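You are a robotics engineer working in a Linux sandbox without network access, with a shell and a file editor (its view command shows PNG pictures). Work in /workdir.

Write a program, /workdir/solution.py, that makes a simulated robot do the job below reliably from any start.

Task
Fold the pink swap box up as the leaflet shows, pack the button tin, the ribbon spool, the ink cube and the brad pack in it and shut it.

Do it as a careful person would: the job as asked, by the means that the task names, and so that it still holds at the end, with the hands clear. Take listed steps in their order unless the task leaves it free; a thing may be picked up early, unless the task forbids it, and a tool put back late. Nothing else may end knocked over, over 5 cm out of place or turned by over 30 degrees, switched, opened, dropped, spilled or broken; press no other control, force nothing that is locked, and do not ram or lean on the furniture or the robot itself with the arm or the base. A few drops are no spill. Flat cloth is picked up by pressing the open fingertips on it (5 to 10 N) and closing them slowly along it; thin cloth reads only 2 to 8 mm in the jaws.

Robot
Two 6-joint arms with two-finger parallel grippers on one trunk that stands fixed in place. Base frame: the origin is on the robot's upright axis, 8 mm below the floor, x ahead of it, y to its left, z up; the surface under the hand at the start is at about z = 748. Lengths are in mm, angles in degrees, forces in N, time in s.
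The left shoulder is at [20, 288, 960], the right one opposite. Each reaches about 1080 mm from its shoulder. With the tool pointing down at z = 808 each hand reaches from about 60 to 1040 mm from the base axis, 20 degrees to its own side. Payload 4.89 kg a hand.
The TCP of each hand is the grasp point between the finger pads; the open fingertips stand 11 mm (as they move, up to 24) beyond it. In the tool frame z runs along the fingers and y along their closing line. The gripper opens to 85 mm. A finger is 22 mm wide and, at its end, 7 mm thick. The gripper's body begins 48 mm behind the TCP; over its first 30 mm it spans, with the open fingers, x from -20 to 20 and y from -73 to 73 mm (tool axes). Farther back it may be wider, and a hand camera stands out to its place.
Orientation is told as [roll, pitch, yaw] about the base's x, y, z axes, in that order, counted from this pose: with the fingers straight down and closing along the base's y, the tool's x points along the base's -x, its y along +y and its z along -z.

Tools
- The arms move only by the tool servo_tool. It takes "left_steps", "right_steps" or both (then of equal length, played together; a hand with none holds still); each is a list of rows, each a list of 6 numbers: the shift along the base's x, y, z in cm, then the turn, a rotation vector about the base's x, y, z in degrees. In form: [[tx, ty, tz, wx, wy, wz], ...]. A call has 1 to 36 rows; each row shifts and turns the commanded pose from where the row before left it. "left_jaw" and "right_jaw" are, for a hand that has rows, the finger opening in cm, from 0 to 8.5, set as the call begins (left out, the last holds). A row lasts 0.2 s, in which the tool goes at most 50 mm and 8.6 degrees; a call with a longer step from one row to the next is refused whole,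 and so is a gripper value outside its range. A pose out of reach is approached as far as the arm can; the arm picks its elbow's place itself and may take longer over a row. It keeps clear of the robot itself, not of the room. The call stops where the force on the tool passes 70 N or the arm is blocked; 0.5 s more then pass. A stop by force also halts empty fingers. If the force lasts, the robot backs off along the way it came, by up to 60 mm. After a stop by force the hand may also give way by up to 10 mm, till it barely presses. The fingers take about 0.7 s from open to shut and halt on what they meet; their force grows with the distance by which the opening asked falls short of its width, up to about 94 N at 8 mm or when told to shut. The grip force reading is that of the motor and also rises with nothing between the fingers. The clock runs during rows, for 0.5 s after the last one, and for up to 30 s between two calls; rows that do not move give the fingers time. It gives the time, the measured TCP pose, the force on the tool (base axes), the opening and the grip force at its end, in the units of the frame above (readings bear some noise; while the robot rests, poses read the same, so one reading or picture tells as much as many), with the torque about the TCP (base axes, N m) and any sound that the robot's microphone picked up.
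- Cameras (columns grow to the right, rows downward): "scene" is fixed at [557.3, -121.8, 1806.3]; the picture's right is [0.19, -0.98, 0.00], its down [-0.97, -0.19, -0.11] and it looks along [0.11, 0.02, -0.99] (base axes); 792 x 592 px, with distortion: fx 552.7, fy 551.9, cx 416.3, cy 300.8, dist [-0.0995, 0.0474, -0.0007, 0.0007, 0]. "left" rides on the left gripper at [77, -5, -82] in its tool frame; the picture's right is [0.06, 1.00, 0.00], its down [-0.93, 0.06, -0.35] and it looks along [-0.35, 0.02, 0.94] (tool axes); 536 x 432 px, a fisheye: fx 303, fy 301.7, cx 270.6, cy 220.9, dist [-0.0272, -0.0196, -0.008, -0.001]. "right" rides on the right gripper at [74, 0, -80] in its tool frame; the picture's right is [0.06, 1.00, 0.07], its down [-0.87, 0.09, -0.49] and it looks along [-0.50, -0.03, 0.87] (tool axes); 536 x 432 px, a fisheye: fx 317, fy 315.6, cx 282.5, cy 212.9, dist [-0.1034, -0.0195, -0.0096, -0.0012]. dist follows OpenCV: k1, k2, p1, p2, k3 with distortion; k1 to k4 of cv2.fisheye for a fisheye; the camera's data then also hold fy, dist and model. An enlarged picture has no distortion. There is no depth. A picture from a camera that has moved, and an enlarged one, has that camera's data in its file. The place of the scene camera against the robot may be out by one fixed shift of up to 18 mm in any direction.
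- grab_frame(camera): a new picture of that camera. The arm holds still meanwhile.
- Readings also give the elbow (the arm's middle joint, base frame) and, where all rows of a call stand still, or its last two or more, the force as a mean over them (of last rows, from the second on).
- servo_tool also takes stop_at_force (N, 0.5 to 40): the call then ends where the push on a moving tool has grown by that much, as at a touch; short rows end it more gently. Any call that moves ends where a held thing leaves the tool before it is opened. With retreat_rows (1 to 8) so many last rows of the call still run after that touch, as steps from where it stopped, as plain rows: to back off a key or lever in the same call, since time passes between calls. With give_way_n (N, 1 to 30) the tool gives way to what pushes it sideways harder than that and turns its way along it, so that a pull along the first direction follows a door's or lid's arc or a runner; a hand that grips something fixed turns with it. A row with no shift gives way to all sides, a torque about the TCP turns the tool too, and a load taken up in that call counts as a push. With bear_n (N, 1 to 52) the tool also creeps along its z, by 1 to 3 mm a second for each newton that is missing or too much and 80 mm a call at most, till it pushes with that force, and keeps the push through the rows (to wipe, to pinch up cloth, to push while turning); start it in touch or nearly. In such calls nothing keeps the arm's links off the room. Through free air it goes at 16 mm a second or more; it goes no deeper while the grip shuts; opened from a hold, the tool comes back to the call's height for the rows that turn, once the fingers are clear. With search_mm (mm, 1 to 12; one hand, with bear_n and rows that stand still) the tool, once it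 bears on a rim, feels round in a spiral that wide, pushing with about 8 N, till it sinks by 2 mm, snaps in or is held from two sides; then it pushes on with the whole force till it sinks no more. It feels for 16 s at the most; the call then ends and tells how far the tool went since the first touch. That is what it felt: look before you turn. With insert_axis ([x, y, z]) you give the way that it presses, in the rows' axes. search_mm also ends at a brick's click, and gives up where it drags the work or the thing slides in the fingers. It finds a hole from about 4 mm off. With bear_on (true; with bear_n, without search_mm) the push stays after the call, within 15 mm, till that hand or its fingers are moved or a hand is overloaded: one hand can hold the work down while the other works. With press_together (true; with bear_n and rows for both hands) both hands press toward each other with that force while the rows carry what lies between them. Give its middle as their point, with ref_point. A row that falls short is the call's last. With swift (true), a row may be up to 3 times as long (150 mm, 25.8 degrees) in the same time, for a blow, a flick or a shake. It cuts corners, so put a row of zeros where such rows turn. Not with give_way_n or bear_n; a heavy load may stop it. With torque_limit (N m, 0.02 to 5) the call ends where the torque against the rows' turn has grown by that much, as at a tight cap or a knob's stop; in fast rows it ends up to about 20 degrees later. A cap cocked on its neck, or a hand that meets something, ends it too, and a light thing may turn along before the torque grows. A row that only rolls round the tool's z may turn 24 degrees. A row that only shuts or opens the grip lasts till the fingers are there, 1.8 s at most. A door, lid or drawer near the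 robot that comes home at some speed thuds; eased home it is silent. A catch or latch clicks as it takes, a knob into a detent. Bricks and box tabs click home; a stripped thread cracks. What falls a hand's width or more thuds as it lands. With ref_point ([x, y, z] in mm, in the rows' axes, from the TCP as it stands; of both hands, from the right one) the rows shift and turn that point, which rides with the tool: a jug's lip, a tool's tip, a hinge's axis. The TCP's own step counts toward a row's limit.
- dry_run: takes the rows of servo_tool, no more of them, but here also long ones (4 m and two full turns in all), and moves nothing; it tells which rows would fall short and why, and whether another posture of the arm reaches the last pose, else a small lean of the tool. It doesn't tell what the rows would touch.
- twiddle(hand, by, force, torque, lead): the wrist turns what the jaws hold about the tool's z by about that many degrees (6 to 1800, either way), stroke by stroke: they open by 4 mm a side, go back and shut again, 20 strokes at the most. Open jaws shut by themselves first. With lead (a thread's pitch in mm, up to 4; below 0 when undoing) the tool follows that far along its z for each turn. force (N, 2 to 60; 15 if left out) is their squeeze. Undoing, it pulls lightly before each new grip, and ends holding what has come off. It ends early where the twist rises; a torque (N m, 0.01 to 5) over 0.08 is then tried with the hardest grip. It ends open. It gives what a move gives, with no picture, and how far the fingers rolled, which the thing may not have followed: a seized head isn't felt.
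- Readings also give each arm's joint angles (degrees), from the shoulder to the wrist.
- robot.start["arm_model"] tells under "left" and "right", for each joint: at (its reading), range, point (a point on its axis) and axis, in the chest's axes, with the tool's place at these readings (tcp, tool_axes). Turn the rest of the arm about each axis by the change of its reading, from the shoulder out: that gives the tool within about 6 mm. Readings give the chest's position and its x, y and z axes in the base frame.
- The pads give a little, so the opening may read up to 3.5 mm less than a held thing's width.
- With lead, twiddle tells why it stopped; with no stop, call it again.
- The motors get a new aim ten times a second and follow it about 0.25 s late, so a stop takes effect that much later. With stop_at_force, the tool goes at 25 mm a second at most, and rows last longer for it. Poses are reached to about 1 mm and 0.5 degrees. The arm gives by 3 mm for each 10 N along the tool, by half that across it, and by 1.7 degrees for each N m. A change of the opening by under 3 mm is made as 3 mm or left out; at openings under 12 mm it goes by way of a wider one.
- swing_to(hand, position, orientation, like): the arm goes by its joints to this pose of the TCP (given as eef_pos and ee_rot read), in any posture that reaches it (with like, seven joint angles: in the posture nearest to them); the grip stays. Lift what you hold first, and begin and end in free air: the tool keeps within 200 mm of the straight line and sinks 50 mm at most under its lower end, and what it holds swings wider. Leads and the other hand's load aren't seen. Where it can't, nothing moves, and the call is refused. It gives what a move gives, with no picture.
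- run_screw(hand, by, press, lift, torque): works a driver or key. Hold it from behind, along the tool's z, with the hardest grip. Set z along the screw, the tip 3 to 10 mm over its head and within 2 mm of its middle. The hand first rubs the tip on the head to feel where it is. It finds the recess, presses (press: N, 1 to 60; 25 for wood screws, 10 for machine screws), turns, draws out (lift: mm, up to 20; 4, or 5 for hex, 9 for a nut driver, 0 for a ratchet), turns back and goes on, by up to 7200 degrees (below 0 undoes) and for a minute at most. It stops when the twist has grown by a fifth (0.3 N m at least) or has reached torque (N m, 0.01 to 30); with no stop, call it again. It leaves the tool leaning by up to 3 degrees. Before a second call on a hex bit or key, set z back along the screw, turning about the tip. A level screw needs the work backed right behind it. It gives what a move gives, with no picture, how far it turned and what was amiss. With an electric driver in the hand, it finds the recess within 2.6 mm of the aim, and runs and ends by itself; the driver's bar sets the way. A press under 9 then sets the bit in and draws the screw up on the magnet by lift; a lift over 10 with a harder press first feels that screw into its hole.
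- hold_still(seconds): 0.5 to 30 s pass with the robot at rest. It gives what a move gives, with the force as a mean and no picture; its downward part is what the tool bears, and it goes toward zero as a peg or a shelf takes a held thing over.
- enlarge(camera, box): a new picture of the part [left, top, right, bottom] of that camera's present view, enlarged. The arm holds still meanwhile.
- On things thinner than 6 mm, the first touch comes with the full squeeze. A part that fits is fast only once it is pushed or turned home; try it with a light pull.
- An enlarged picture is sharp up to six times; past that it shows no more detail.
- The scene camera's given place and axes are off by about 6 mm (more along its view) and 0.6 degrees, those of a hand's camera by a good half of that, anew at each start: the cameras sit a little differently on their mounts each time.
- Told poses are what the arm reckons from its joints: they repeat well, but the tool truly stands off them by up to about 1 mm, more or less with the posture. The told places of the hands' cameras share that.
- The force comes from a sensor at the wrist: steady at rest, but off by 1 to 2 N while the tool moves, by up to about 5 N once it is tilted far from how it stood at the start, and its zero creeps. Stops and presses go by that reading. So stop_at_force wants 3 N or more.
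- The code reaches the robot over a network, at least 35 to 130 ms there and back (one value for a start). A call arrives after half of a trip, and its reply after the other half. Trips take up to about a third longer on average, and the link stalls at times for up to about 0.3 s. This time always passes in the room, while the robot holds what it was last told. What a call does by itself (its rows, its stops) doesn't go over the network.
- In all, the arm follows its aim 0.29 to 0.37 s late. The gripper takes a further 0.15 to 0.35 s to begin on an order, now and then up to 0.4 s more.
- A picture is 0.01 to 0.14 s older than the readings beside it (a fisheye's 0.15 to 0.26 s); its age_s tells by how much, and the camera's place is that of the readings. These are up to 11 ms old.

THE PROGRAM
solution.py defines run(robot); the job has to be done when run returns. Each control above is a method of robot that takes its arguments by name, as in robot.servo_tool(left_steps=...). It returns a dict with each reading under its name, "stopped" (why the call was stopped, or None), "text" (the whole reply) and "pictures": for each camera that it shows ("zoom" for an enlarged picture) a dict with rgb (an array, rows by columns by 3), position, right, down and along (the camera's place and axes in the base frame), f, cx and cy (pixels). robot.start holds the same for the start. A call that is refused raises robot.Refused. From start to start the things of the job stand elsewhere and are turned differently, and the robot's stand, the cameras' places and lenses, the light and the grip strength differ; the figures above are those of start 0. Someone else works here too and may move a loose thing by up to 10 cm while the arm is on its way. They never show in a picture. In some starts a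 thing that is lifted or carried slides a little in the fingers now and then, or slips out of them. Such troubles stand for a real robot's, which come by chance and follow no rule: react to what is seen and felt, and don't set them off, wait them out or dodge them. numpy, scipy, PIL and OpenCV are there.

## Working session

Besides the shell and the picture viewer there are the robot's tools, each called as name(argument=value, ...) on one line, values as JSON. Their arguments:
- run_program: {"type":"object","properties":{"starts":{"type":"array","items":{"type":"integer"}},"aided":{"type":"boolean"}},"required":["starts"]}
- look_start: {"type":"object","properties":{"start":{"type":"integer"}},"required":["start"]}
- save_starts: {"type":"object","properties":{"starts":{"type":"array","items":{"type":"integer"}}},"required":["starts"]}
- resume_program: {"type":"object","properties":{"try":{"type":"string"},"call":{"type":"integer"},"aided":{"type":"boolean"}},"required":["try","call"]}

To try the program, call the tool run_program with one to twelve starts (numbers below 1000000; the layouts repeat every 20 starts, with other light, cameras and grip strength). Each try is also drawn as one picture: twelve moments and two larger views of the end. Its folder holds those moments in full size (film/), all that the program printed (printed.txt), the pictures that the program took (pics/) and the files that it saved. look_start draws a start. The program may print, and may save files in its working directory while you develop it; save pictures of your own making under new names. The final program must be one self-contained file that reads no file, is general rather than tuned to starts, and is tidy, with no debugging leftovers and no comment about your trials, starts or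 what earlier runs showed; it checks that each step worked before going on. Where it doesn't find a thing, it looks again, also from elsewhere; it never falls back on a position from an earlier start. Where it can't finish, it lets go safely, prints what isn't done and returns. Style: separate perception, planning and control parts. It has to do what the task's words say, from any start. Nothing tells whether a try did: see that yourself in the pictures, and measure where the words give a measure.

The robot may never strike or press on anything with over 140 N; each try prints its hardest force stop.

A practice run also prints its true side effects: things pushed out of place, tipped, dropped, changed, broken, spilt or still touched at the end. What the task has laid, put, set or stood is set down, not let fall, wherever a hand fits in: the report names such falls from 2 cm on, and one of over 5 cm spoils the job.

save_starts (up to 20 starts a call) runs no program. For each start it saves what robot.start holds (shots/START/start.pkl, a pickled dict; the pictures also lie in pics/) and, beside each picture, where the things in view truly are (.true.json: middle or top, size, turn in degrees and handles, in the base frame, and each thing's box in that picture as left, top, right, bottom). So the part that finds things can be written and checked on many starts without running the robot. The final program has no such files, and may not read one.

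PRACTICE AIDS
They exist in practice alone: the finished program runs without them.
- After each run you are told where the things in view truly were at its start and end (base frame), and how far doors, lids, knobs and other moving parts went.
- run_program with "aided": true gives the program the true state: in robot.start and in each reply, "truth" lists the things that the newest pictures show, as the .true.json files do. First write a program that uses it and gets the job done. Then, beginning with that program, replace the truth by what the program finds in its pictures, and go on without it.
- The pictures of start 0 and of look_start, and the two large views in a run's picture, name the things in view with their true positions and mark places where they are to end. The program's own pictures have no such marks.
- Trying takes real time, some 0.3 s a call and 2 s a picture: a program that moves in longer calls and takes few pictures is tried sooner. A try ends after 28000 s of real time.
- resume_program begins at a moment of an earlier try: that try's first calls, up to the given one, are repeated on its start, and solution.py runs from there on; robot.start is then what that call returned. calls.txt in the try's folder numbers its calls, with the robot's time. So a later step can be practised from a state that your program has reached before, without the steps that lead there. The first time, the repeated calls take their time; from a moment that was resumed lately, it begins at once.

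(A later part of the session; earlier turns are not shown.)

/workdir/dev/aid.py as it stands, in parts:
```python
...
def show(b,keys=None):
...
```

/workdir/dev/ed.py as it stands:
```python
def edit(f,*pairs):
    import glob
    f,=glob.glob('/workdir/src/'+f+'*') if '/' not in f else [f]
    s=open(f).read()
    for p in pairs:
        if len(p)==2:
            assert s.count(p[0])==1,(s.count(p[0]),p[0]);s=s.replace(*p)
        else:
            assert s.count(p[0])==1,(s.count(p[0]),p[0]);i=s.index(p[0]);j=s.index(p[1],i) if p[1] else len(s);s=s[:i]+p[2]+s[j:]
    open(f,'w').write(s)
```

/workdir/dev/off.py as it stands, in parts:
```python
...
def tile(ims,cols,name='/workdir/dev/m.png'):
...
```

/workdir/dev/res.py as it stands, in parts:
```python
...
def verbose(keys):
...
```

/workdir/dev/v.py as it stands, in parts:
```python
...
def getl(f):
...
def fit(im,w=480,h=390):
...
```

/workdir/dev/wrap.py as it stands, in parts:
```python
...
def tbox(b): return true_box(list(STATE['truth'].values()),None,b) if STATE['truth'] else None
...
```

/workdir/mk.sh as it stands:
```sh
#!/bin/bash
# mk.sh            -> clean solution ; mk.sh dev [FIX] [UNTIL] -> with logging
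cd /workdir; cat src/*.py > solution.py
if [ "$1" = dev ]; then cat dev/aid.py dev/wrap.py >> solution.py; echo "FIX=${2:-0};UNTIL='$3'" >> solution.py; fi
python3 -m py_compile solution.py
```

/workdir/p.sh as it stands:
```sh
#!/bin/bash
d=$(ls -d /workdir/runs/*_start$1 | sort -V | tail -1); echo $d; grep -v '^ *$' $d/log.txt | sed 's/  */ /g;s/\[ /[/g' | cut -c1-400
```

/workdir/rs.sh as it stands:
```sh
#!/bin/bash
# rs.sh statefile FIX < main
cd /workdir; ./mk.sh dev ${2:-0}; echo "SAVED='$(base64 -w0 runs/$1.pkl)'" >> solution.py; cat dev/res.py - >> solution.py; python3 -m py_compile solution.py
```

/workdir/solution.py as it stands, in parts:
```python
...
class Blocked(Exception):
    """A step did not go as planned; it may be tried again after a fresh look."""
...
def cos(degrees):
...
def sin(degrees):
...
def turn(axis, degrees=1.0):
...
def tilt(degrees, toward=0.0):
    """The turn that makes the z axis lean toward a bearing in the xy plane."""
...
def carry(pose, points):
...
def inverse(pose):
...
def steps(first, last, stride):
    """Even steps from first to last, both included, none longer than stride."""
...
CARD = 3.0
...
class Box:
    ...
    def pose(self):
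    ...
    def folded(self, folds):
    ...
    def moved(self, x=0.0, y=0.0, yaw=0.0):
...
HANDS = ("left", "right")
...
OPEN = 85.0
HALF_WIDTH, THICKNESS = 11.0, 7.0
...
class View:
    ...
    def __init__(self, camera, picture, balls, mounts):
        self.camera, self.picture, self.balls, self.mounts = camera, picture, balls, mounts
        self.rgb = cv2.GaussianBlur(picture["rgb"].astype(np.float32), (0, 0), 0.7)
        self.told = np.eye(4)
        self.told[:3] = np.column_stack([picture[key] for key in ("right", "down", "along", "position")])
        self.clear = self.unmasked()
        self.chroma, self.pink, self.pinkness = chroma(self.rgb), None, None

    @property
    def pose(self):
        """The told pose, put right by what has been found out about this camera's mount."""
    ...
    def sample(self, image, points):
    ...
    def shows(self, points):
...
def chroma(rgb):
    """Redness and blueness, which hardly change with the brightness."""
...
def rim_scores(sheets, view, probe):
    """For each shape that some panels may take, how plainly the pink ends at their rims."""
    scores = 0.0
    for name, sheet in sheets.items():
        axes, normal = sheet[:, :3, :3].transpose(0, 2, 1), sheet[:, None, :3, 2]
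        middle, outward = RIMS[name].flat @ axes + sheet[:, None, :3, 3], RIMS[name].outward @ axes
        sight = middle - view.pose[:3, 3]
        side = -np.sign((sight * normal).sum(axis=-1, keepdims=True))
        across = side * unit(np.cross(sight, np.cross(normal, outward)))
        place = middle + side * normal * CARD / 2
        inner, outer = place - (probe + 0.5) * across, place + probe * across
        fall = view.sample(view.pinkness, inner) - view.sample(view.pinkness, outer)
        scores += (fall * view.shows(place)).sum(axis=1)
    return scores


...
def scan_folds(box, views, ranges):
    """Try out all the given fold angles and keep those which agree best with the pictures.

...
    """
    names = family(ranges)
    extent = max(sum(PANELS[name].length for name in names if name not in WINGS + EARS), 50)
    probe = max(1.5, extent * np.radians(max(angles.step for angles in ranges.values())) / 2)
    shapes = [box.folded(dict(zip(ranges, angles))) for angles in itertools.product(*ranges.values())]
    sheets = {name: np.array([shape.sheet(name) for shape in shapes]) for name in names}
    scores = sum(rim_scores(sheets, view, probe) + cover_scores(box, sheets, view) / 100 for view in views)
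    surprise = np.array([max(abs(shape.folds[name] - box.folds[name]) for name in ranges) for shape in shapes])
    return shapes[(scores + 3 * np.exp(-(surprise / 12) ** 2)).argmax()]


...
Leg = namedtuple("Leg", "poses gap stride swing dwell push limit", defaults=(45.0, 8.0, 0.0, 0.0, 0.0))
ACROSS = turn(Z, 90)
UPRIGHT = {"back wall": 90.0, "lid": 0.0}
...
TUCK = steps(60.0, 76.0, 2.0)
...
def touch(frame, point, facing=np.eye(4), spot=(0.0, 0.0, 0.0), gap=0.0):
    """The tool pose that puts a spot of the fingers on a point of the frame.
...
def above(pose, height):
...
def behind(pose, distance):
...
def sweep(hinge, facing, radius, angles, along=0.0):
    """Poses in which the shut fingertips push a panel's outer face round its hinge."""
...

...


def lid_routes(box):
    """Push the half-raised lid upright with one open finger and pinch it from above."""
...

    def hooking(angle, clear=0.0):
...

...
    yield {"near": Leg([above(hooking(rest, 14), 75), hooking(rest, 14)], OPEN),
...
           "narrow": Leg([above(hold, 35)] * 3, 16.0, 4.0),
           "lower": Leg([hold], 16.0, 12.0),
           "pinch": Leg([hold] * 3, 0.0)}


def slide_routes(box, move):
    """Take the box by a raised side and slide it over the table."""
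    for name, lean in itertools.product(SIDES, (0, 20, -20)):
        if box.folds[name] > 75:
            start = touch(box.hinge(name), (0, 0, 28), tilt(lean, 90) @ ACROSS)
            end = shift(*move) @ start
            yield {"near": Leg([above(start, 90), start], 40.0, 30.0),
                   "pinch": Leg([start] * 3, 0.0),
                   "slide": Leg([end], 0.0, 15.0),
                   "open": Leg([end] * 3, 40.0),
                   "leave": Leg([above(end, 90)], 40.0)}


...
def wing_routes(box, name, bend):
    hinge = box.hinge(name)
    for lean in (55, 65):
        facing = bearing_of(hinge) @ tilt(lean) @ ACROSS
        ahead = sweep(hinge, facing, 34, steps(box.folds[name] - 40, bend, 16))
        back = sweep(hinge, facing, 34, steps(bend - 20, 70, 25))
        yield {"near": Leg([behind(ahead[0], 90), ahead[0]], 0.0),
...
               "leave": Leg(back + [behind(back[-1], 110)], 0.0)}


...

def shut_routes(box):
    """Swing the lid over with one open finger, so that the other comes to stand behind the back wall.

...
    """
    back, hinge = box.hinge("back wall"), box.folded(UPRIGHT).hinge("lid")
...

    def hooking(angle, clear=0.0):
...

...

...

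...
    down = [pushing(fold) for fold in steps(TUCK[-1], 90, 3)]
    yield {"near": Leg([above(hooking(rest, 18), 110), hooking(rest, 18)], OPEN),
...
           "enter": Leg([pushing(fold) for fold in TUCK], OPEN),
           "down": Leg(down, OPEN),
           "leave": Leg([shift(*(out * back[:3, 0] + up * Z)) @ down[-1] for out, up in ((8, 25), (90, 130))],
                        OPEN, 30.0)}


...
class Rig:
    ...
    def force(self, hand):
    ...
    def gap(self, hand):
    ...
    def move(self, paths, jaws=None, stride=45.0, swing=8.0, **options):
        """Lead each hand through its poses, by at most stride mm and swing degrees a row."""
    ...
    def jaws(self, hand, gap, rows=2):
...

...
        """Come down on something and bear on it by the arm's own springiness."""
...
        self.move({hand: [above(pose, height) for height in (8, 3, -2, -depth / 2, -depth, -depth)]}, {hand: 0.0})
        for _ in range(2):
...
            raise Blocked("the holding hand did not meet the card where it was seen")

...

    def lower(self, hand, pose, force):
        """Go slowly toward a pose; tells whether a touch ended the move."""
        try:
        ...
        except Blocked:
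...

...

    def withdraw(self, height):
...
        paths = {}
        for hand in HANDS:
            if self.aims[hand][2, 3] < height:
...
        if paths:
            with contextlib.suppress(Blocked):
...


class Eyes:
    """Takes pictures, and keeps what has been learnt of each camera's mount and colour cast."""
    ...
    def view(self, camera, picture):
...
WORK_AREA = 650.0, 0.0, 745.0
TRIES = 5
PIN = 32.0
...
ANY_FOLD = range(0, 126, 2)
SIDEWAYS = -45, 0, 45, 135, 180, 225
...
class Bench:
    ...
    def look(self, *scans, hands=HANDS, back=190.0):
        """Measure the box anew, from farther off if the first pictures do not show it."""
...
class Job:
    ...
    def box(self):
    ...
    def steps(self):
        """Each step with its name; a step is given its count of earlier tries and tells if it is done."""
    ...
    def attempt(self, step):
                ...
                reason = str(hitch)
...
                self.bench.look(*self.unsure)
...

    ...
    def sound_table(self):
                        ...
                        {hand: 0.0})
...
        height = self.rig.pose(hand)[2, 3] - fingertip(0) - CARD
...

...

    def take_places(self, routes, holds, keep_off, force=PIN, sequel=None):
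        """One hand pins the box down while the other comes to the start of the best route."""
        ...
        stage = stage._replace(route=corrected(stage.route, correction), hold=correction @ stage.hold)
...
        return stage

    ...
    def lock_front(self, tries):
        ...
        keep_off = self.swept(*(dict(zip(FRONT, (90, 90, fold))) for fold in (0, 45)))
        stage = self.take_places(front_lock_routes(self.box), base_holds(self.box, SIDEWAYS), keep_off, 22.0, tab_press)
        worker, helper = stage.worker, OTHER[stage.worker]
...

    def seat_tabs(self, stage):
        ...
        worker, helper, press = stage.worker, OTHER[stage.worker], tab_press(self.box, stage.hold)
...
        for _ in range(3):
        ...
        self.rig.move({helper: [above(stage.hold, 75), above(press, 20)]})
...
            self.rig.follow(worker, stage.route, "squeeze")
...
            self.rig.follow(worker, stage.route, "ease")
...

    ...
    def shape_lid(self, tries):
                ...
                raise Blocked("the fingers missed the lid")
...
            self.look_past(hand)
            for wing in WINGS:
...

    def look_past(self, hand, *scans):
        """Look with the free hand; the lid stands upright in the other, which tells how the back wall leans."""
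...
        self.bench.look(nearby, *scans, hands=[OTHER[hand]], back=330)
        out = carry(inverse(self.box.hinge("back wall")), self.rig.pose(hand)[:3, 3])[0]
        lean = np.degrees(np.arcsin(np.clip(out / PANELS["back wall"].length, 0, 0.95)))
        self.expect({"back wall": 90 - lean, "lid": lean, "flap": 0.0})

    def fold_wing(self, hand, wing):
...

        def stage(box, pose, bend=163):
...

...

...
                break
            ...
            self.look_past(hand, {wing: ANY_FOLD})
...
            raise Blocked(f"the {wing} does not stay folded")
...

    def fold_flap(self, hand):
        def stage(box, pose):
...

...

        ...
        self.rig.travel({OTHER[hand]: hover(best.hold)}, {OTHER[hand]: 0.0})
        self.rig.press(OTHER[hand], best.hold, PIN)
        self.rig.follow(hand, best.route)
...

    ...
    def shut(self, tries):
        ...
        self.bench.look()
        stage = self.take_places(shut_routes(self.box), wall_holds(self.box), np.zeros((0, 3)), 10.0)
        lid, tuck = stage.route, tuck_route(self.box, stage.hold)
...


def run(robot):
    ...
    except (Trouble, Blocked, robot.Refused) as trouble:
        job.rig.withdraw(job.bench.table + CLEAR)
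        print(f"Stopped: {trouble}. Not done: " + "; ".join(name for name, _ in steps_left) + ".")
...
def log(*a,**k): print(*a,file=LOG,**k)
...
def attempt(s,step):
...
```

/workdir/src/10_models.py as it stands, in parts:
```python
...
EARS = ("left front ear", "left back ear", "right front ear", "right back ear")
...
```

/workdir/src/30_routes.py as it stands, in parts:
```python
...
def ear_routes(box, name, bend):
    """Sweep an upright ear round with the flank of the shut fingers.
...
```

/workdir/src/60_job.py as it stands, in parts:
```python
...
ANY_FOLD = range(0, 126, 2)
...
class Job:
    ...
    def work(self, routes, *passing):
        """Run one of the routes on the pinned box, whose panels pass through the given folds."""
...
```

```bash
cd /workdir && python3 - <<'E'
exec(open('dev/ed.py').read())
edit('21',('''        shade = np.abs(view.sample(view.light, inner) - view.sample(view.light, outer))
        scores += ((fall + SHADE * np.minimum(shade, SHADEMAX)) * view.shows(place)).sum(axis=1)''','''        scores += (fall * view.shows(place)).sum(axis=1)'''),
('scores + PRIOR * np','scores + 3 * np'),('SHADE, SHADEMAX, PRIOR = 1.0, 0.4, 3.0\n',''),
('keep those which agree best with the pictures."""','keep those which agree best with the pictures.\n\n    Where these tell little, the angles that the model has already are preferred.\n    """'))
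edit('20',('''        self.chroma, self.light = chroma(self.rgb), np.log(self.rgb[..., 0] + 6)
        self.pink = self.pinkness = None
''','''        self.chroma, self.pink, self.pinkness = chroma(self.rgb), None, None
'''))
edit('30',('def lid_routes(box):','def slide_routes','''def lid_raised(box, angle):
    """The box with its lid pushed up to an angle, which the two creases share as they do at rest."""
    wall, lid = box.folds["back wall"], box.folds["lid"]
    share = np.clip(wall / max(wall + lid, 1), 0.25, 0.85)
    return box.folded({"back wall": share * angle, "lid": (1 - share) * angle})


def lid_routes(box):
    """Push the half-raised lid upright with one open finger and pinch it from above."""
    hinge, rest = box.hinge("back wall"), box.folds["back wall"] + box.folds["lid"]

    def hooking(angle, clear=0.0):
        out, height = lid_raised(box, angle).reach("flap")
        return touch(hinge, (out + clear, 0, height), ACROSS, (0, -OPEN / 2, 25), OPEN)

    out, height = lid_raised(box, 90).reach("lid", 132)
    hold = touch(hinge, (out, 0, height - CARD / 2), ACROSS)
    yield {"near": Leg([above(hooking(rest, 14), 75), hooking(rest, 14)], OPEN),
           "raise": Leg([hooking(angle) for angle in steps(rest, 79, 8)], OPEN, 25.0),
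           "narrow": Leg([above(hold, 35)] * 3, 16.0, 4.0),
           "lower": Leg([hold], 16.0, 12.0),
           "pinch": Leg([hold] * 3, 0.0)}


'''),
('steps(box.folds[name] - 25, bend, 16))\n        back = sweep(hinge, facing, 34','steps(box.folds[name] - 40, bend, 16))\n        back = sweep(hinge, facing, 34'),
('''"bend": Leg(ahead[1:], 0.0, dwell=5.0),
               "leave": Leg(back + [behind''','''"bend": Leg(ahead[1:], 0.0, dwell=5.0, limit=14.0),
               "leave": Leg(back + [behind'''),
('def shut_routes(box):','''           "enter": Leg([pushing(fold) for fold in TUCK], OPEN),''','''def shut_routes(box):
    """Swing the lid over with one open finger, so that the other comes to stand behind the back wall.

    The push comes low and level, which makes the back wall rise before the lid gives.
    """
    back, hinge = box.hinge("back wall"), box.folded(UPRIGHT).hinge("lid")
    rest, span = box.folds["back wall"] + box.folds["lid"], OPEN + THICKNESS

    def hooking(angle, clear=0.0):
        out, height = lid_raised(box, angle).reach("lid")
        return touch(back, (out + clear, 0, height), tilt(15) @ ACROSS, (0, OPEN / 2 + 12, 24), OPEN)

    def finger(out, height, lean=38):
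        return touch(back, (out, 0, height), tilt(lean) @ ACROSS, (0, OPEN / 2 + THICKNESS, 0), OPEN)

    def pushing(fold):
        lean = np.interp(fold, (TUCK[0], 90), (38, 9))
        reach = (span * cos(lean) - 3) / sin(fold)
        return finger(*carry(inverse(back) @ hinge @ turn(Y, -fold), (reach, 0, -CARD / 2))[::2], lean)

    stand = lid_raised(box, 90).reach("lid")[0] + 8
    rise = [hooking(angle) for angle in np.arange(rest, 82, 9)]
    over = [finger(stand + 8, 135, 28), finger(stand, 82), finger(-25, 79), pushing(TUCK[0])]
    down = [pushing(fold) for fold in steps(TUCK[-1], 90, 3)]
    yield {"near": Leg([above(hooking(rest, 18), 110), hooking(rest, 18)], OPEN),
           "swing": Leg(rise + over, OPEN, 22.0),
'''))
edit('50',('    def press(self, hand, pose, depth):','    def lower(','''    def press(self, hand, pose, force):
        """Come down on something and bear on it by the arm's own springiness."""
        unloaded, depth = self.force(hand), self.GIVE * force
        self.move({hand: [above(pose, height) for height in (8, 3, -2, -depth / 2, -depth, -depth)]}, {hand: 0.0})
        for _ in range(2):
            missing = force - (self.force(hand) - unloaded)[2]
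            if missing > 0.2 * force:
                depth += 1.2 * self.GIVE * min(missing, force / 2)
                self.move({hand: [above(pose, -depth)] * 2})
        if not 0.4 * force < (self.force(hand) - unloaded)[2] < force + 25:
            raise Blocked("the holding hand did not meet the card where it was seen")

    def relax(self, hand, force):
        """Bear on only lightly."""
        depth = self.pose(hand)[2, 3] - self.aims[hand][2, 3]
        self.move({hand: [above(self.aims[hand], depth - self.GIVE * force)]})

'''),
('    def withdraw(self, height):','','''    def withdraw(self, height):
        """Let go of any card, back both hands off and lift them to a height."""
        paths = {}
        for hand in HANDS:
            if self.aims[hand][2, 3] < height:
                self.jaws(hand, min(self.gap(hand) + 14, OPEN))
                clear = behind(self.aims[hand], 90)
                paths[hand] = [clear, above(clear, max(height - clear[2, 3], 0))]
        if paths:
            with contextlib.suppress(Blocked):
                self.move(paths, stride=25.0)


'''))
edit('60',('self.rig.press(hand, pose, 8.0)','self.rig.press(hand, pose, 16.0)'),
('def take_places(self, routes, holds, keep_off, depth=14.0,','def take_places(self, routes, holds, keep_off, force=PIN,'),
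('self.rig.press(holder, stage.hold, depth)','self.rig.press(holder, stage.hold, force)'),
('keep_off, 10.0, tab_press)','keep_off, 22.0, tab_press)'),
('self.rig.move({helper: [above(stage.hold, -2)]})','self.rig.relax(helper, 5.0)'),
('for depth in (12.0, 15.0, 18.0):','for force in (30.0, 37.0, 44.0):'),('self.rig.press(helper, press, depth)','self.rig.press(helper, press, force)'),
('best.hold, 14.0)','best.hold, PIN)'),('np.zeros((0, 3)), 5.0)','np.zeros((0, 3)), 10.0)'),
('TRIES = 5\n','TRIES = 5\nPIN = 32.0\nCLEAR = 280.0\n'),
('self.rig.withdraw(self.bench.table + 200)','self.rig.withdraw(self.bench.table + CLEAR)'),('job.bench.table + 250','job.bench.table + CLEAR'),
('HELD_LID_SCAN = {"back wall": range(48, 94, 3), "lid": range(0, 44, 3)}\n',''),
('''            self.bench.box = self.box.moved(*(-18 * self.box.pose[:2, 1])).folded({"back wall": 69.0, "lid": 21.0})
''','''            self.bench.box = lid_raised(self.box, 90)
'''),
('''        self.bench.look(HELD_LID_SCAN, *scans, hands''','''        about = {name: round(self.box.folds[name]) for name in UPRIGHT}
        nearby = {name: range(fold - 21, fold + 22, 3) for name, fold in about.items()}
        self.bench.look(nearby, *scans, hands'''),
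('.length, 0, 0.7)))','.length, 0, 0.95)))'),
('''        for bend in (163, 168, 171):
            if self.box.folds[wing] > 87:''','''        for bend in (163, 168):
            if self.box.folds[wing] > 76:'''),('if self.box.folds[wing] < 80:','if self.box.folds[wing] < 68:'))
E
./rs.sh 052_start9/state_206 <<'E'
def main(job):
    job.attempt(job.todo[0][1])
    R=job.rig;_f=R.follow
    def follow(h,route,*names):
        if names==('near','swing'):
            _f(h,route,'near');P=route['swing'].poses
            for part in (P[:-4],P[-4:-2],P[-2:-1],P[-1:]): _f(h,{'s':route['swing']._replace(poses=part)},'s')
        else: _f(h,route,*names)
    R.follow=follow
    job.attempt(job.todo[-1][1])
E
grep -c lid_raised solution.py
```

```text
6
```

resume_program(try="052_start9", call=206, aided=true)

```text
start 9: the program ran to its end; ended at 705 s after 187 calls; force stops 1, the hardest at 70 N; side effects: none; picture: runs/054_start9/film.png
truly, at the start (base frame, mm): pink swap box middle [544.0, 93.0, 747.0], turned -70.0 degrees; button tin middle [441.0, -205.0, 761.0], turned 14.0 degrees; pink swap box inside top [545.0, 94.0, 748.0], turned -70.0 degrees; ribbon spool middle [474.0, -332.0, 761.0], turned 78.0 degrees; ink cube middle [434.0, -261.0, 761.0], turned -11.0 degrees; brad pack middle [524.0, -224.0, 760.0], turned -120.0 degrees; supplies board middle [471.0, -258.0, 748.0], turned -120.0 degrees; pink swap box back wall middle [644.0, 129.0, 747.0], turned to -0.0 degrees (shut 90.0, open 0.0); pink swap box left side middle [505.0, 203.0, 747.0], turned to 0.0 degrees (shut 90.0, open 0.0); pink swap box front wall middle [443.0, 57.0, 747.0], turned to -0.0 degrees (shut 90.0, open 0.0); pink swap box right side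 middle [583.0, -17.0, 747.0], turned to 0.0 degrees (shut 90.0, open 0.0); pink swap box left back ear middle [605.0, 238.0, 747.0], turned to 0.0 degrees (shut 90.0, open 0.0); pink swap box wall top middle [417.0, 47.0, 747.0], turned to -0.0 degrees (shut 90.0, open 0.0); pink swap box left front ear middle [403.0, 166.0, 747.0], turned to -0.0 degrees (shut 90.0, open 0.0); pink swap box right back ear middle [683.0, 19.0, 747.0], turned to 0.0 degrees (shut 90.0, open 0.0); pink swap box inner wall middle [390.0, 38.0, 747.0], turned to -0.0 degrees (shut 90.0, open 0.0)
truly, at the end (base frame, mm): pink swap box middle [499.0, 70.0, 747.0], turned 94.0 degrees; button tin middle [441.0, -205.0, 761.0], turned 14.0 degrees; ribbon spool middle [474.0, -332.0, 761.0], turned 78.0 degrees; ink cube middle [434.0, -261.0, 761.0], turned -11.0 degrees; brad pack middle [524.0, -224.0, 760.0], turned -120.0 degrees; pink swap box left back ear middle [456.0, -22.0, 772.0], turned to 172.0 degrees (shut 90.0, open 0.0); pink swap box left lid wing middle [498.0, -9.0, 786.0], turned to 115.7 degrees (shut 90.0, open 0.0); pink swap box left side middle [506.0, -22.0, 772.0], turned to 88.7 degrees (shut 90.0, open 0.0); pink swap box right side middle [492.0, 162.0, 772.0], turned to 88.7 degrees (shut 90.0, open 0.0); pink swap box lid middle [487.0, 69.0, 803.0], turned to 92.6 degrees (shut 90.0, open 0.0); pink swap box back wall middle [415.0, 64.0, 772.0], turned to 82.3 degrees (shut 90.0, open 0.0); supplies board middle [471.0, -258.0, 748.0], turned -120.0 degrees; pink swap box lid flap middle [567.0, 75.0, 789.0], turned to 84.7 degrees (shut 90.0, open 0.0); pink swap box wall top middle [578.0, 76.0, 797.0], turned to 84.3 degrees (shut 90.0, open 0.0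); pink swap box inner wall middle [574.0, 76.0, 773.0], turned to 94.9 degrees (shut 90.0, open 0.0); pink swap box front wall middle [581.0, 76.0, 772.0], turned to 89.4 degrees (shut 90.0, open 0.0)
truly, parts that move: pink swap box back wall turns from 90 (shut) to 0 (open) degrees: -0 at the start, -0.1 to 86.5 on the way, 82.3 at the end; pink swap box left side turns from 90 (shut) to 0 (open) degrees: 0 at the start, 0 to 158.9 on the way, 88.7 at the end; pink swap box front wall turns from 90 (shut) to 0 (open) degrees: -0 at the start, -0 to 90.5 on the way, 89.4 at the end; pink swap box right side turns from 90 (shut) to 0 (open) degrees: 0 at the start, 0 to 159.4 on the way, 88.7 at the end; pink swap box left back ear turns from 90 (shut) to 0 (open) degrees: 0 at the start, -72.1 to 172 on the way, 172 at the end; pink swap box wall top turns from 90 (shut) to 0 (open) degrees: -0 at the start, -0 to 96.6 on the way, 84.3 at the end; pink swap box left front ear turns from 90 (shut) to 0 (open) degrees: -0 at the start, -72.1 to 142.2 on the way, 89.9 at the end; pink swap box right back ear turns from 90 (shut) to 0 (open) degrees: 0 at the start, -73.6 to 172 on the way, 172 at the end
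```

```bash
cd /workdir && ./p.sh 9
```

```text
/workdir/runs/054_start9
# shape_lid t=380 c0 gl 1.3 0.90 press r 29N l: [0 1 2] 
 L1 0.93 fw=90 wt=90 iw=90 bw=31 l=59 f=2 ls=90 rs=90 lfe=90 rfe=90 lbe=85 rbe=85 lw=-2 rw=3
 room [15. -15.] spin -135 [15. -15.] l: [0 1 0] dwell 4N 6N lw=156 l=57 bw=33 r: [-2 -1 -1] 
 L2 err [0.1 2.9 0.1 0.4] 0.84 bw=29(-5) l=61(+5) f=6(+6) lw=71(-20)
 spin 0 [0. 0.] l: [1 0 1] dwell 3N 6N lw=168 l=56 bw=33 r: [-2 -1 -1] 
 L3 err [0.5 2.2 0.1 0.5] 0.86 bw=30(-4) l=60(+4) f=7(+7) lw=105(+6)
 spin 150 [0. 0.] l: [-1 -1 0] dwell 4N 5N rw=160 l=57 lw=100 bw=33 r: [1 1 -2] 
 L4 0.84 bw=32 l=58 f=-1 lw=105(+6) rw=95
 spin -210 [0. 0.] l: [1 1 0] 
 L5 0.94 bw=31 f=3 lw=105(+6)
 press r 27N dwell 13N 26N f=113 l=30 lw=100 l: [0 0 2] 
 L6 0.88 bw=14 l=29 f=59 lw=96 rw=92
# shut t=526 c62 
 L7 0.89 
 gl 0.9 0.81 press r 9N l:near [0 0 -1] t0 l=27 f=59 l:s [0 1 -1] t1 l=45 f=64 l:s [1 1 -2] t0 bw=33 l=49 l:s [1 1 0] t0 bw=62 l=76 f=64 l:s [1 2 -3] t1 bw=84 l=68 f=64 r:near+bend [1 -7 -2] t0 bw=83 l=68 f=108 r:away [1 -1 -2] t0 bw=83 l=82 f=88 l:down [2 4 7] t0 bw=85 l=90 f=88 
 STOP@82 stopped in row 5 (left hand): the held thing left the tool; the commanded pose is now the measured one []
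 r:press [0 2 18] t0 bw=86 l=93 f=86 l:leave [0 0 -2] t0 l=93 f=86 r:leave [1 -1 -2] t0 bw=86 l=92 f=87 dwell 2N 2N wt=87 f=88 bw=85 l=91 lw=120 lbe=172
 L8 0.83 bw=85 l=89 lbe=85(-87) rbe=85(-87) lw=96(-22) rw=92(-26)
# shut 1 t=565 c90 
 L9 0.90 lbe=85(-87) rbe=85(-87) lw=96(-21) rw=92(-24)
 gl 0.5 0.81 press l 14N
 STOP@100 stopped in row 4 (right hand): the force on the tool passed its limit at 70 N (the readings are from after the stop); the commanded pose is now the measured one []
 r:near [0 2 5] t0 bw=85 l=90 f=88 BLOCKED stopped in row 4 (right hand): the force on the tool passed its limit at 70 N (the readings are from after the stop); the commanded pose is now the measured one
 L10 0.88 lbe=85(-87) rbe=85(-87) lw=96(-21) rw=92(-25)
# shut 2 t=584 c107 
 L11 0.90 lbe=85(-87) rbe=85(-87) lw=96(-21) rw=92(-25)
 gl 0.5 0.87 press l 15N r:near [-10 32 54] t0 bw=86 l=91 f=88 r:s [-10 32 54] t0 bw=86 l=91 f=88 r:s [-1 1 0] t0 bw=86 l=90 f=89 r:s [0 2 0] t0 bw=86 l=90 f=89 r:s [0 3 -1] t0 bw=86 l=90 f=89 l:near+bend [0 0 4] t0 bw=86 l=89 f=89 l:away [0 1 4] t0 bw=86 l=91 f=88 r:down [-2 4 8] t0 bw=86 l=91 f=88 l:press [2 3 27] t0 bw=86 l=93 f=86 r:leave [0 0 -1] t0 l=93 f=86 l:leave [1 0 4] t0 bw=86 l=92 f=8
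 L12 0.88 lbe=85(-87) rbe=85(-87) lw=96(-21) rw=92(-24)
# shut 3 t=624 c133 
 L13 0.91 lbe=85(-87) rbe=85(-87) lw=96(-21) rw=92(-24)
 gl 0.6 0.81 press l 14N r:near [-10 31 54] t0 bw=86 l=91 f=88 r:s [-10 31 54] t0 bw=86 l=91 f=88 r:s [-1 2 1] t0 bw=86 l=90 f=89 r:s [-1 2 0] t0 bw=86 l=90 f=89 r:s [0 6 -1] t0 bw=86 l=90 f=89 l:near+bend [0 0 4] t0 bw=86 l=89 f=89 l:away [0 1 4] t0 bw=80 l=86 f=84 r:down [-2 2 8] t0 bw=81 l=94 f=83 
 STOP@153 stopped in row 5 (right hand): the held thing left the tool; the commanded pose is now the measured one []
 l:press [0 2 26] t0 bw=81 l=97 f=81 r:leave [0 1 -1] t0 l=97 f=81 l:leave [1 1 3] t0 bw=82 l=96 f=82 dwell 3N 1N wt=85 f=83 iw=94 bw=81 l=94 lw=119 rbe=172
 L14 moved [5. 1. 0.] 0.80 bw=80 l=94 lbe=85(-87) rbe=85(-87) lw=96(-21) rw=92(-24)
# shut 4 t=665 c161 
 L15 0.86 bw=85(+4) l=88(-6) lbe=85(-87) rbe=85(-87) lw=96(-21) rw=92(-24)
 gl 0.6 0.85 press l 14N r:near [-7 33 54] t0 bw=83 l=95 f=84 r:s [-7 33 54] t0 bw=83 l=95 f=84 r:s [-1 1 1] t0 bw=83 l=93 f=84 r:s [-1 2 0] t0 bw=82 l=93 f=84 r:s [-1 3 0] t0 bw=82 l=93 f=84 l:near+bend [0 0 4] t0 bw=82 l=93 f=84 l:away [0 1 3] t0 bw=82 l=94 f=84 r:down [-1 3 7] t0 bw=82 l=94 f=84 l:press [2 4 27] t0 bw=83 l=96 f=83 r:leave [0 -1 -2] t0 l=96 f=83 l:leave [0 1 4] t0 bw=83 l=94 f=8
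 L16 0.83 bw=81 l=92 lbe=85(-87) rbe=85(-87) lw=96(-20) rw=92(-23)
Traceback (most recent call last):
 File "solution.py", line 2218, in run
 try: main(resume(robot))
 ~~~~^^^^^^^^^^^^^^^
 File "solution.py", line 2230, in main
 job.attempt(job.todo[-1][1])
 ~~~~~~~~~~~^^^^^^^^^^^^^^^^^
 File "solution.py", line 2195, in attempt
 return _attempt(s,st)
 File "solution.py", line 1789, in attempt
 raise Trouble(reason)
<run_path>.Trouble: stopped in row 4 (right hand): the force on the tool passed its limit at 70 N (the readings are from after the stop); the commanded pose is now the measured one
```

```bash
cd /workdir && ./rs.sh 052_start9/state_175 <<'E'
def main(job):
    R=job.rig;_f=R.follow
    def follow(h,route,*names):
        if 'rub' in route:
            _f(h,route,'near','land','slide','rub');L=route['raise']
            for p in L.poses:
                R.move({h:[p]},None,L.stride,L.swing);t=tbox(job.box);log('\n ',show(t,'bw l f lbe rbe ls rs').split(']')[1],(job.box.pose[:3,:3].T@R.force(h)),end='')
            _f(h,route,'leave')
        else: _f(h,route,*names)
    R.follow=follow
    job.attempt(job.todo[0][1])
    for ear in EARS[1::2]:
        job.work(ear_routes(job.box, ear, 160), *({ear: fold} for fold in (90, 120, 150)));job.bench.look({ear:ANY_FOLD})
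    verbose('bw l f lbe rbe')
    job.work(lid_routes(job.box), UPRIGHT)
E
```

```text
(no output)
```

resume_program(try="052_start9", call=175, aided=true)

```text
start 9: the program ran to its end; ended at 519 s after 135 calls; force stops 0; side effects: none; picture: runs/055_start9/film.png
truly, at the start (base frame, mm): pink swap box middle [544.0, 93.0, 747.0], turned -70.0 degrees; button tin middle [441.0, -205.0, 761.0], turned 14.0 degrees; pink swap box inside top [545.0, 94.0, 748.0], turned -70.0 degrees; ribbon spool middle [474.0, -332.0, 761.0], turned 78.0 degrees; ink cube middle [434.0, -261.0, 761.0], turned -11.0 degrees; brad pack middle [524.0, -224.0, 760.0], turned -120.0 degrees; supplies board middle [471.0, -258.0, 748.0], turned -120.0 degrees; pink swap box back wall middle [644.0, 129.0, 747.0], turned to -0.0 degrees (shut 90.0, open 0.0); pink swap box left side middle [505.0, 203.0, 747.0], turned to 0.0 degrees (shut 90.0, open 0.0); pink swap box front wall middle [443.0, 57.0, 747.0], turned to -0.0 degrees (shut 90.0, open 0.0); pink swap box right side middle [583.0, -17.0, 747.0], turned to 0.0 degrees (shut 90.0, open 0.0); pink swap box left back ear middle [605.0, 238.0, 747.0], turned to 0.0 degrees (shut 90.0, open 0.0); pink swap box wall top middle [417.0, 47.0, 747.0], turned to -0.0 degrees (shut 90.0, open 0.0); pink swap box left front ear middle [403.0, 166.0, 747.0], turned to -0.0 degrees (shut 90.0, open 0.0); pink swap box right back ear middle [683.0, 19.0, 747.0], turned to 0.0 degrees (shut 90.0, open 0.0); pink swap box inner wall middle [390.0, 38.0, 747.0], turned to -0.0 degrees (shut 90.0, open 0.0)
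truly, at the end (base frame, mm): pink swap box middle [476.0, 81.0, 747.0], turned -70.0 degrees; button tin middle [441.0, -205.0, 761.0], turned 14.0 degrees; pink swap box inside top [477.0, 81.0, 748.0], turned -70.0 degrees; ribbon spool middle [474.0, -332.0, 761.0], turned 78.0 degrees; ink cube middle [434.0, -261.0, 761.0], turned -11.0 degrees; brad pack middle [524.0, -224.0, 760.0], turned -120.0 degrees; pink swap box right front ear middle [423.0, -4.0, 772.0], turned to 89.6 degrees (shut 90.0, open 0.0); pink swap box wall top middle [402.0, 54.0, 797.0], turned to 87.6 degrees (shut 90.0, open 0.0); pink swap box left side middle [445.0, 167.0, 772.0], turned to 90.0 degrees (shut 90.0, open 0.0); pink swap box right side middle [506.0, -5.0, 772.0], turned to 89.8 degrees (shut 90.0, open 0.0); pink swap box front wall middle [398.0, 53.0, 772.0], turned to 89.4 degrees (shut 90.0, open 0.0); pink swap box inner wall middle [405.0, 56.0, 772.0], turned to 91.5 degrees (shut 90.0, open 0.0); pink swap box left back ear middle [530.0, 168.0, 772.0], turned to 84.9 degrees (shut 90.0, open 0.0); supplies board middle [471.0, -258.0, 748.0], turned -120.0 degrees; pink swap box right back ear middle [573.0, 48.0, 772.0], turned to 84.5 degrees (shut 90.0, open 0.0); pink swap box back wall middle [576.0, 117.0, 749.0], turned to 5.4 degrees (shut 90.0, open 0.0)
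truly, parts that move: pink swap box back wall turns from 90 (shut) to 0 (open) degrees: -0 at the start, -0.1 to 9.1 on the way, 5.4 at the end; pink swap box left side turns from 90 (shut) to 0 (open) degrees: 0 at the start, 0 to 158.9 on the way, 90 at the end; pink swap box front wall turns from 90 (shut) to 0 (open) degrees: -0 at the start, -0 to 90.5 on the way, 89.4 at the end; pink swap box right side turns from 90 (shut) to 0 (open) degrees: 0 at the start, 0 to 159.4 on the way, 89.8 at the end; pink swap box left back ear turns from 90 (shut) to 0 (open) degrees: 0 at the start, -72.1 to 145.7 on the way, 84.9 at the end; pink swap box wall top turns from 90 (shut) to 0 (open) degrees: -0 at the start, -0 to 96.6 on the way, 87.6 at the end; pink swap box left front ear turns from 90 (shut) to 0 (open) degrees: -0 at the start, -72.1 to 142.2 on the way, 89.6 at the end; pink swap box right back ear turns from 90 (shut) to 0 (open) degrees: 0 at the start, -73.6 to 144.9 on the way, 84.5 at the end
```

```bash
cd /workdir && ./p.sh 9
```

```text
/workdir/runs/055_start9
# raise_back t=332 c0 room [-75. -15.] gl 1.2 0.79 l: [0 0 2] 
 L1 0.93 fw=90 wt=90 iw=90 ls=90 rs=90 lfe=90 rfe=90 lbe=85 rbe=85
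 gl 2.3 0.96 press r 28N feel 0.0mm 2.8N feel -0.2mm 5.1N l:near+land+slide+rub [-1 5 0] t0 f=-0 
 t0 f=0 ls=90 rs=90 lbe=85 rbe=84 [2.2 1.9 -0.6]
 t0 f=1 ls=90 rs=90 lbe=85 rbe=84 [-0.3 -0.3 -1. ]
 t0 f=2 ls=90 rs=90 lbe=85 rbe=84 [-0.9 -0.2 -1.1]
 t0 f=3 ls=90 rs=90 lbe=85 rbe=84 [-1.3 -0.1 -0.7]
 t0 f=3 ls=90 rs=90 lbe=85 rbe=84 [-1.9 0.1 -0.3]
 t0 bw=6 ls=90 rs=90 lbe=85 rbe=84 [-0.9 -1. 0. ]
 t0 bw=6 ls=90 rs=90 lbe=85 rbe=84 [-1. -1. -0.3]
 t0 bw=6 ls=90 rs=90 lbe=85 rbe=84 [-0.3 -0.5 0.1]
 t0 bw=6 ls=90 rs=90 lbe=85 rbe=84 [-0.6 -0.7 -0.5] l:leave [-1 -1 -1] t0 bw=6 
 L2 0.91 bw=4 l=11
# raise_back 1 t=380 c37 gl 1.8 0.96 press r 29N feel 0.0mm 4.3N feel 2.0mm 6.4N l:near+land+slide+rub [-2 3 0] t0 f=1 
 t0 f=1 ls=90 rs=90 lbe=85 rbe=84 [-0.6 -0.7 -0.3]
 t0 f=1 ls=90 rs=90 lbe=85 rbe=84 [-1.1 -1.3 -0.5]
 t0 f=1 ls=90 rs=90 lbe=85 rbe=84 [-0.9 -0.5 -0.4]
 t0 f=1 ls=90 rs=90 lbe=85 rbe=84 [-0.9 -0.3 -0.6]
 t0 f=1 ls=90 rs=90 lbe=85 rbe=84 [-1.4 0.5 0.4]
 t0 bw=6 ls=90 rs=90 lbe=85 rbe=84 [-1. -0.8 0.1]
 t0 bw=6 ls=90 rs=90 lbe=85 rbe=84 [-1.1 -0.5 0.3]
 t0 bw=6 ls=90 rs=90 lbe=85 rbe=84 [-0.8 -1. 0. ]
 t0 bw=6 ls=90 rs=90 lbe=85 rbe=84 [-1. -0.5 -0.1] l:leave [-1 -1 -1] t0 bw=6 
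 L3 0.91 
# raise_back 2 t=414 c61 gl 1.9 0.95 press r 29N feel 0.0mm 3.2N feel 2.0mm 5.9N l:near+land+slide+rub [-1 2 0] t0 f=1 
 t0 f=1 ls=90 rs=90 lbe=85 rbe=84 [-1. -0.6 -1. ]
 t0 f=1 ls=90 rs=90 lbe=85 rbe=84 [-0.3 -0.9 -0.6]
 t0 f=1 ls=90 rs=90 lbe=85 rbe=84 [-1.4 0.2 -0.3]
 t0 f=1 ls=90 rs=90 lbe=85 rbe=84 [-0.7 1.3 0.5]
 t0 f=1 ls=90 rs=90 lbe=85 rbe=84 [-1. -0.2 -0.7]
 t0 bw=6 ls=90 rs=90 lbe=85 rbe=84 [-1.4 -1. -0.3]
 t0 bw=6 ls=90 rs=90 lbe=85 rbe=84 [-1. -0.7 -0.1]
 t0 bw=6 ls=90 rs=90 lbe=85 rbe=84 [-1. -0.4 -0.2]
 t0 bw=6 ls=90 rs=90 lbe=85 rbe=84 [-0.5 -0.7 0.4] l:leave [-1 -1 0] t0 bw=6 
 L4 0.92 
# raise_back 3 t=449 c85 gl 1.7 0.95 press r 28N feel 0.0mm 5.0N feel 3.7mm 7.5N l:near+land+slide+rub [0 5 2] t0 f=1 
 t0 f=1 ls=90 rs=90 lbe=85 rbe=84 [-0.8 -0.6 -0.5]
 t0 f=1 ls=90 rs=90 lbe=85 rbe=84 [-0.8 -0.9 -0.7]
 t0 f=1 ls=90 rs=90 lbe=85 rbe=84 [-1.6 0.2 -0.1]
 t0 f=1 ls=90 rs=90 lbe=85 rbe=84 [-0.3 -0.1 -0.7]
 t0 f=1 ls=90 rs=90 lbe=85 rbe=84 [-0.6 0.1 -0.7]
 t0 bw=9 ls=90 rs=90 lbe=85 rbe=84 [-1. -0.6 -0.3]
 t0 bw=6 ls=90 rs=90 lbe=85 rbe=84 [-0.7 -0.2 -0.1]
 t0 bw=6 ls=90 rs=90 lbe=85 rbe=84 [-1.1 -0.8 -0.4]
 t0 bw=6 ls=90 rs=90 lbe=85 rbe=84 [-0.6 -0.7 0.4] l:leave [-1 -1 -1] t0 bw=6 
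 L5 0.90 l=13 f=-0
# raise_back 4 t=484 c110 gl 1.8 0.95 press r 26N feel 0.0mm 3.3N feel 4.0mm 6.6N l:near+land+slide+rub [1 5 2] t0 f=1 
 t0 f=1 ls=90 rs=90 lbe=85 rbe=84 [-0.9 -1.1 -0.1]
 t0 f=1 ls=90 rs=90 lbe=85 rbe=84 [-0.5 -1.1 -0.7]
 t0 f=1 ls=90 rs=90 lbe=85 rbe=84 [-0.8 -1.1 0. ]
 t0 f=1 ls=90 rs=90 lbe=85 rbe=84 [-0.6 -0.3 -0.5]
 t0 f=1 ls=90 rs=90 lbe=85 rbe=84 [-0.4 -0.3 -0.4]
 t0 bw=5 ls=90 rs=90 lbe=85 rbe=84 [-0.8 -0.7 -0.7]
 t0 bw=5 ls=90 rs=90 lbe=85 rbe=84 [-1. -0.6 0.1]
 t0 bw=5 ls=90 rs=90 lbe=85 rbe=84 [-0.6 -0.2 -0.1]
 t0 bw=5 ls=90 rs=90 lbe=85 rbe=84 [-1.2 -0.4 0.1] l:leave [0 0 0] t0 bw=5 
 L6 0.91 
Traceback (most recent call last):
 File "solution.py", line 2218, in run
 try: main(resume(robot))
 ~~~~^^^^^^^^^^^^^^^
 File "solution.py", line 2231, in main
 job.attempt(job.todo[0][1])
 ~~~~~~~~~~~^^^^^^^^^^^^^^^^
 File "solution.py", line 2195, in attempt
 return _attempt(s,st)
 File "solution.py", line 1789, in attempt
 raise Trouble(reason)
<run_path>.Trouble: it did not come out right
```

```bash
cd /workdir && ls runs/055_start9/film; cat > dev/t2.py <<'E'
exec(open('/workdir/dev/v.py').read())
d,b,t=getl('055_start9/002');print(show(t))
ims=[fit(v.picture['rgb']) for v in d['views']]
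ims+=[fit(cv2.imread(f)[120:520,130:630,::-1]) for f in sorted(glob.glob('runs/055_start9/film/*'))[2:5]]
tile(ims,3)
E
python3 dev/t2.py
```

```text
00_0s.png
01_30s.png
02_54s.png
03_74s.png
04_101s.png
05_133s.png
06_180s.png
07_230s.png
08_288s.png
09_342s.png
10_429s.png
11_519s.png
[474.5  79.  745.  -70.6] t0 fw=89 wt=88 iw=92 ls=90 rs=90 lfe=90 rfe=90 lbe=85 rbe=84
```

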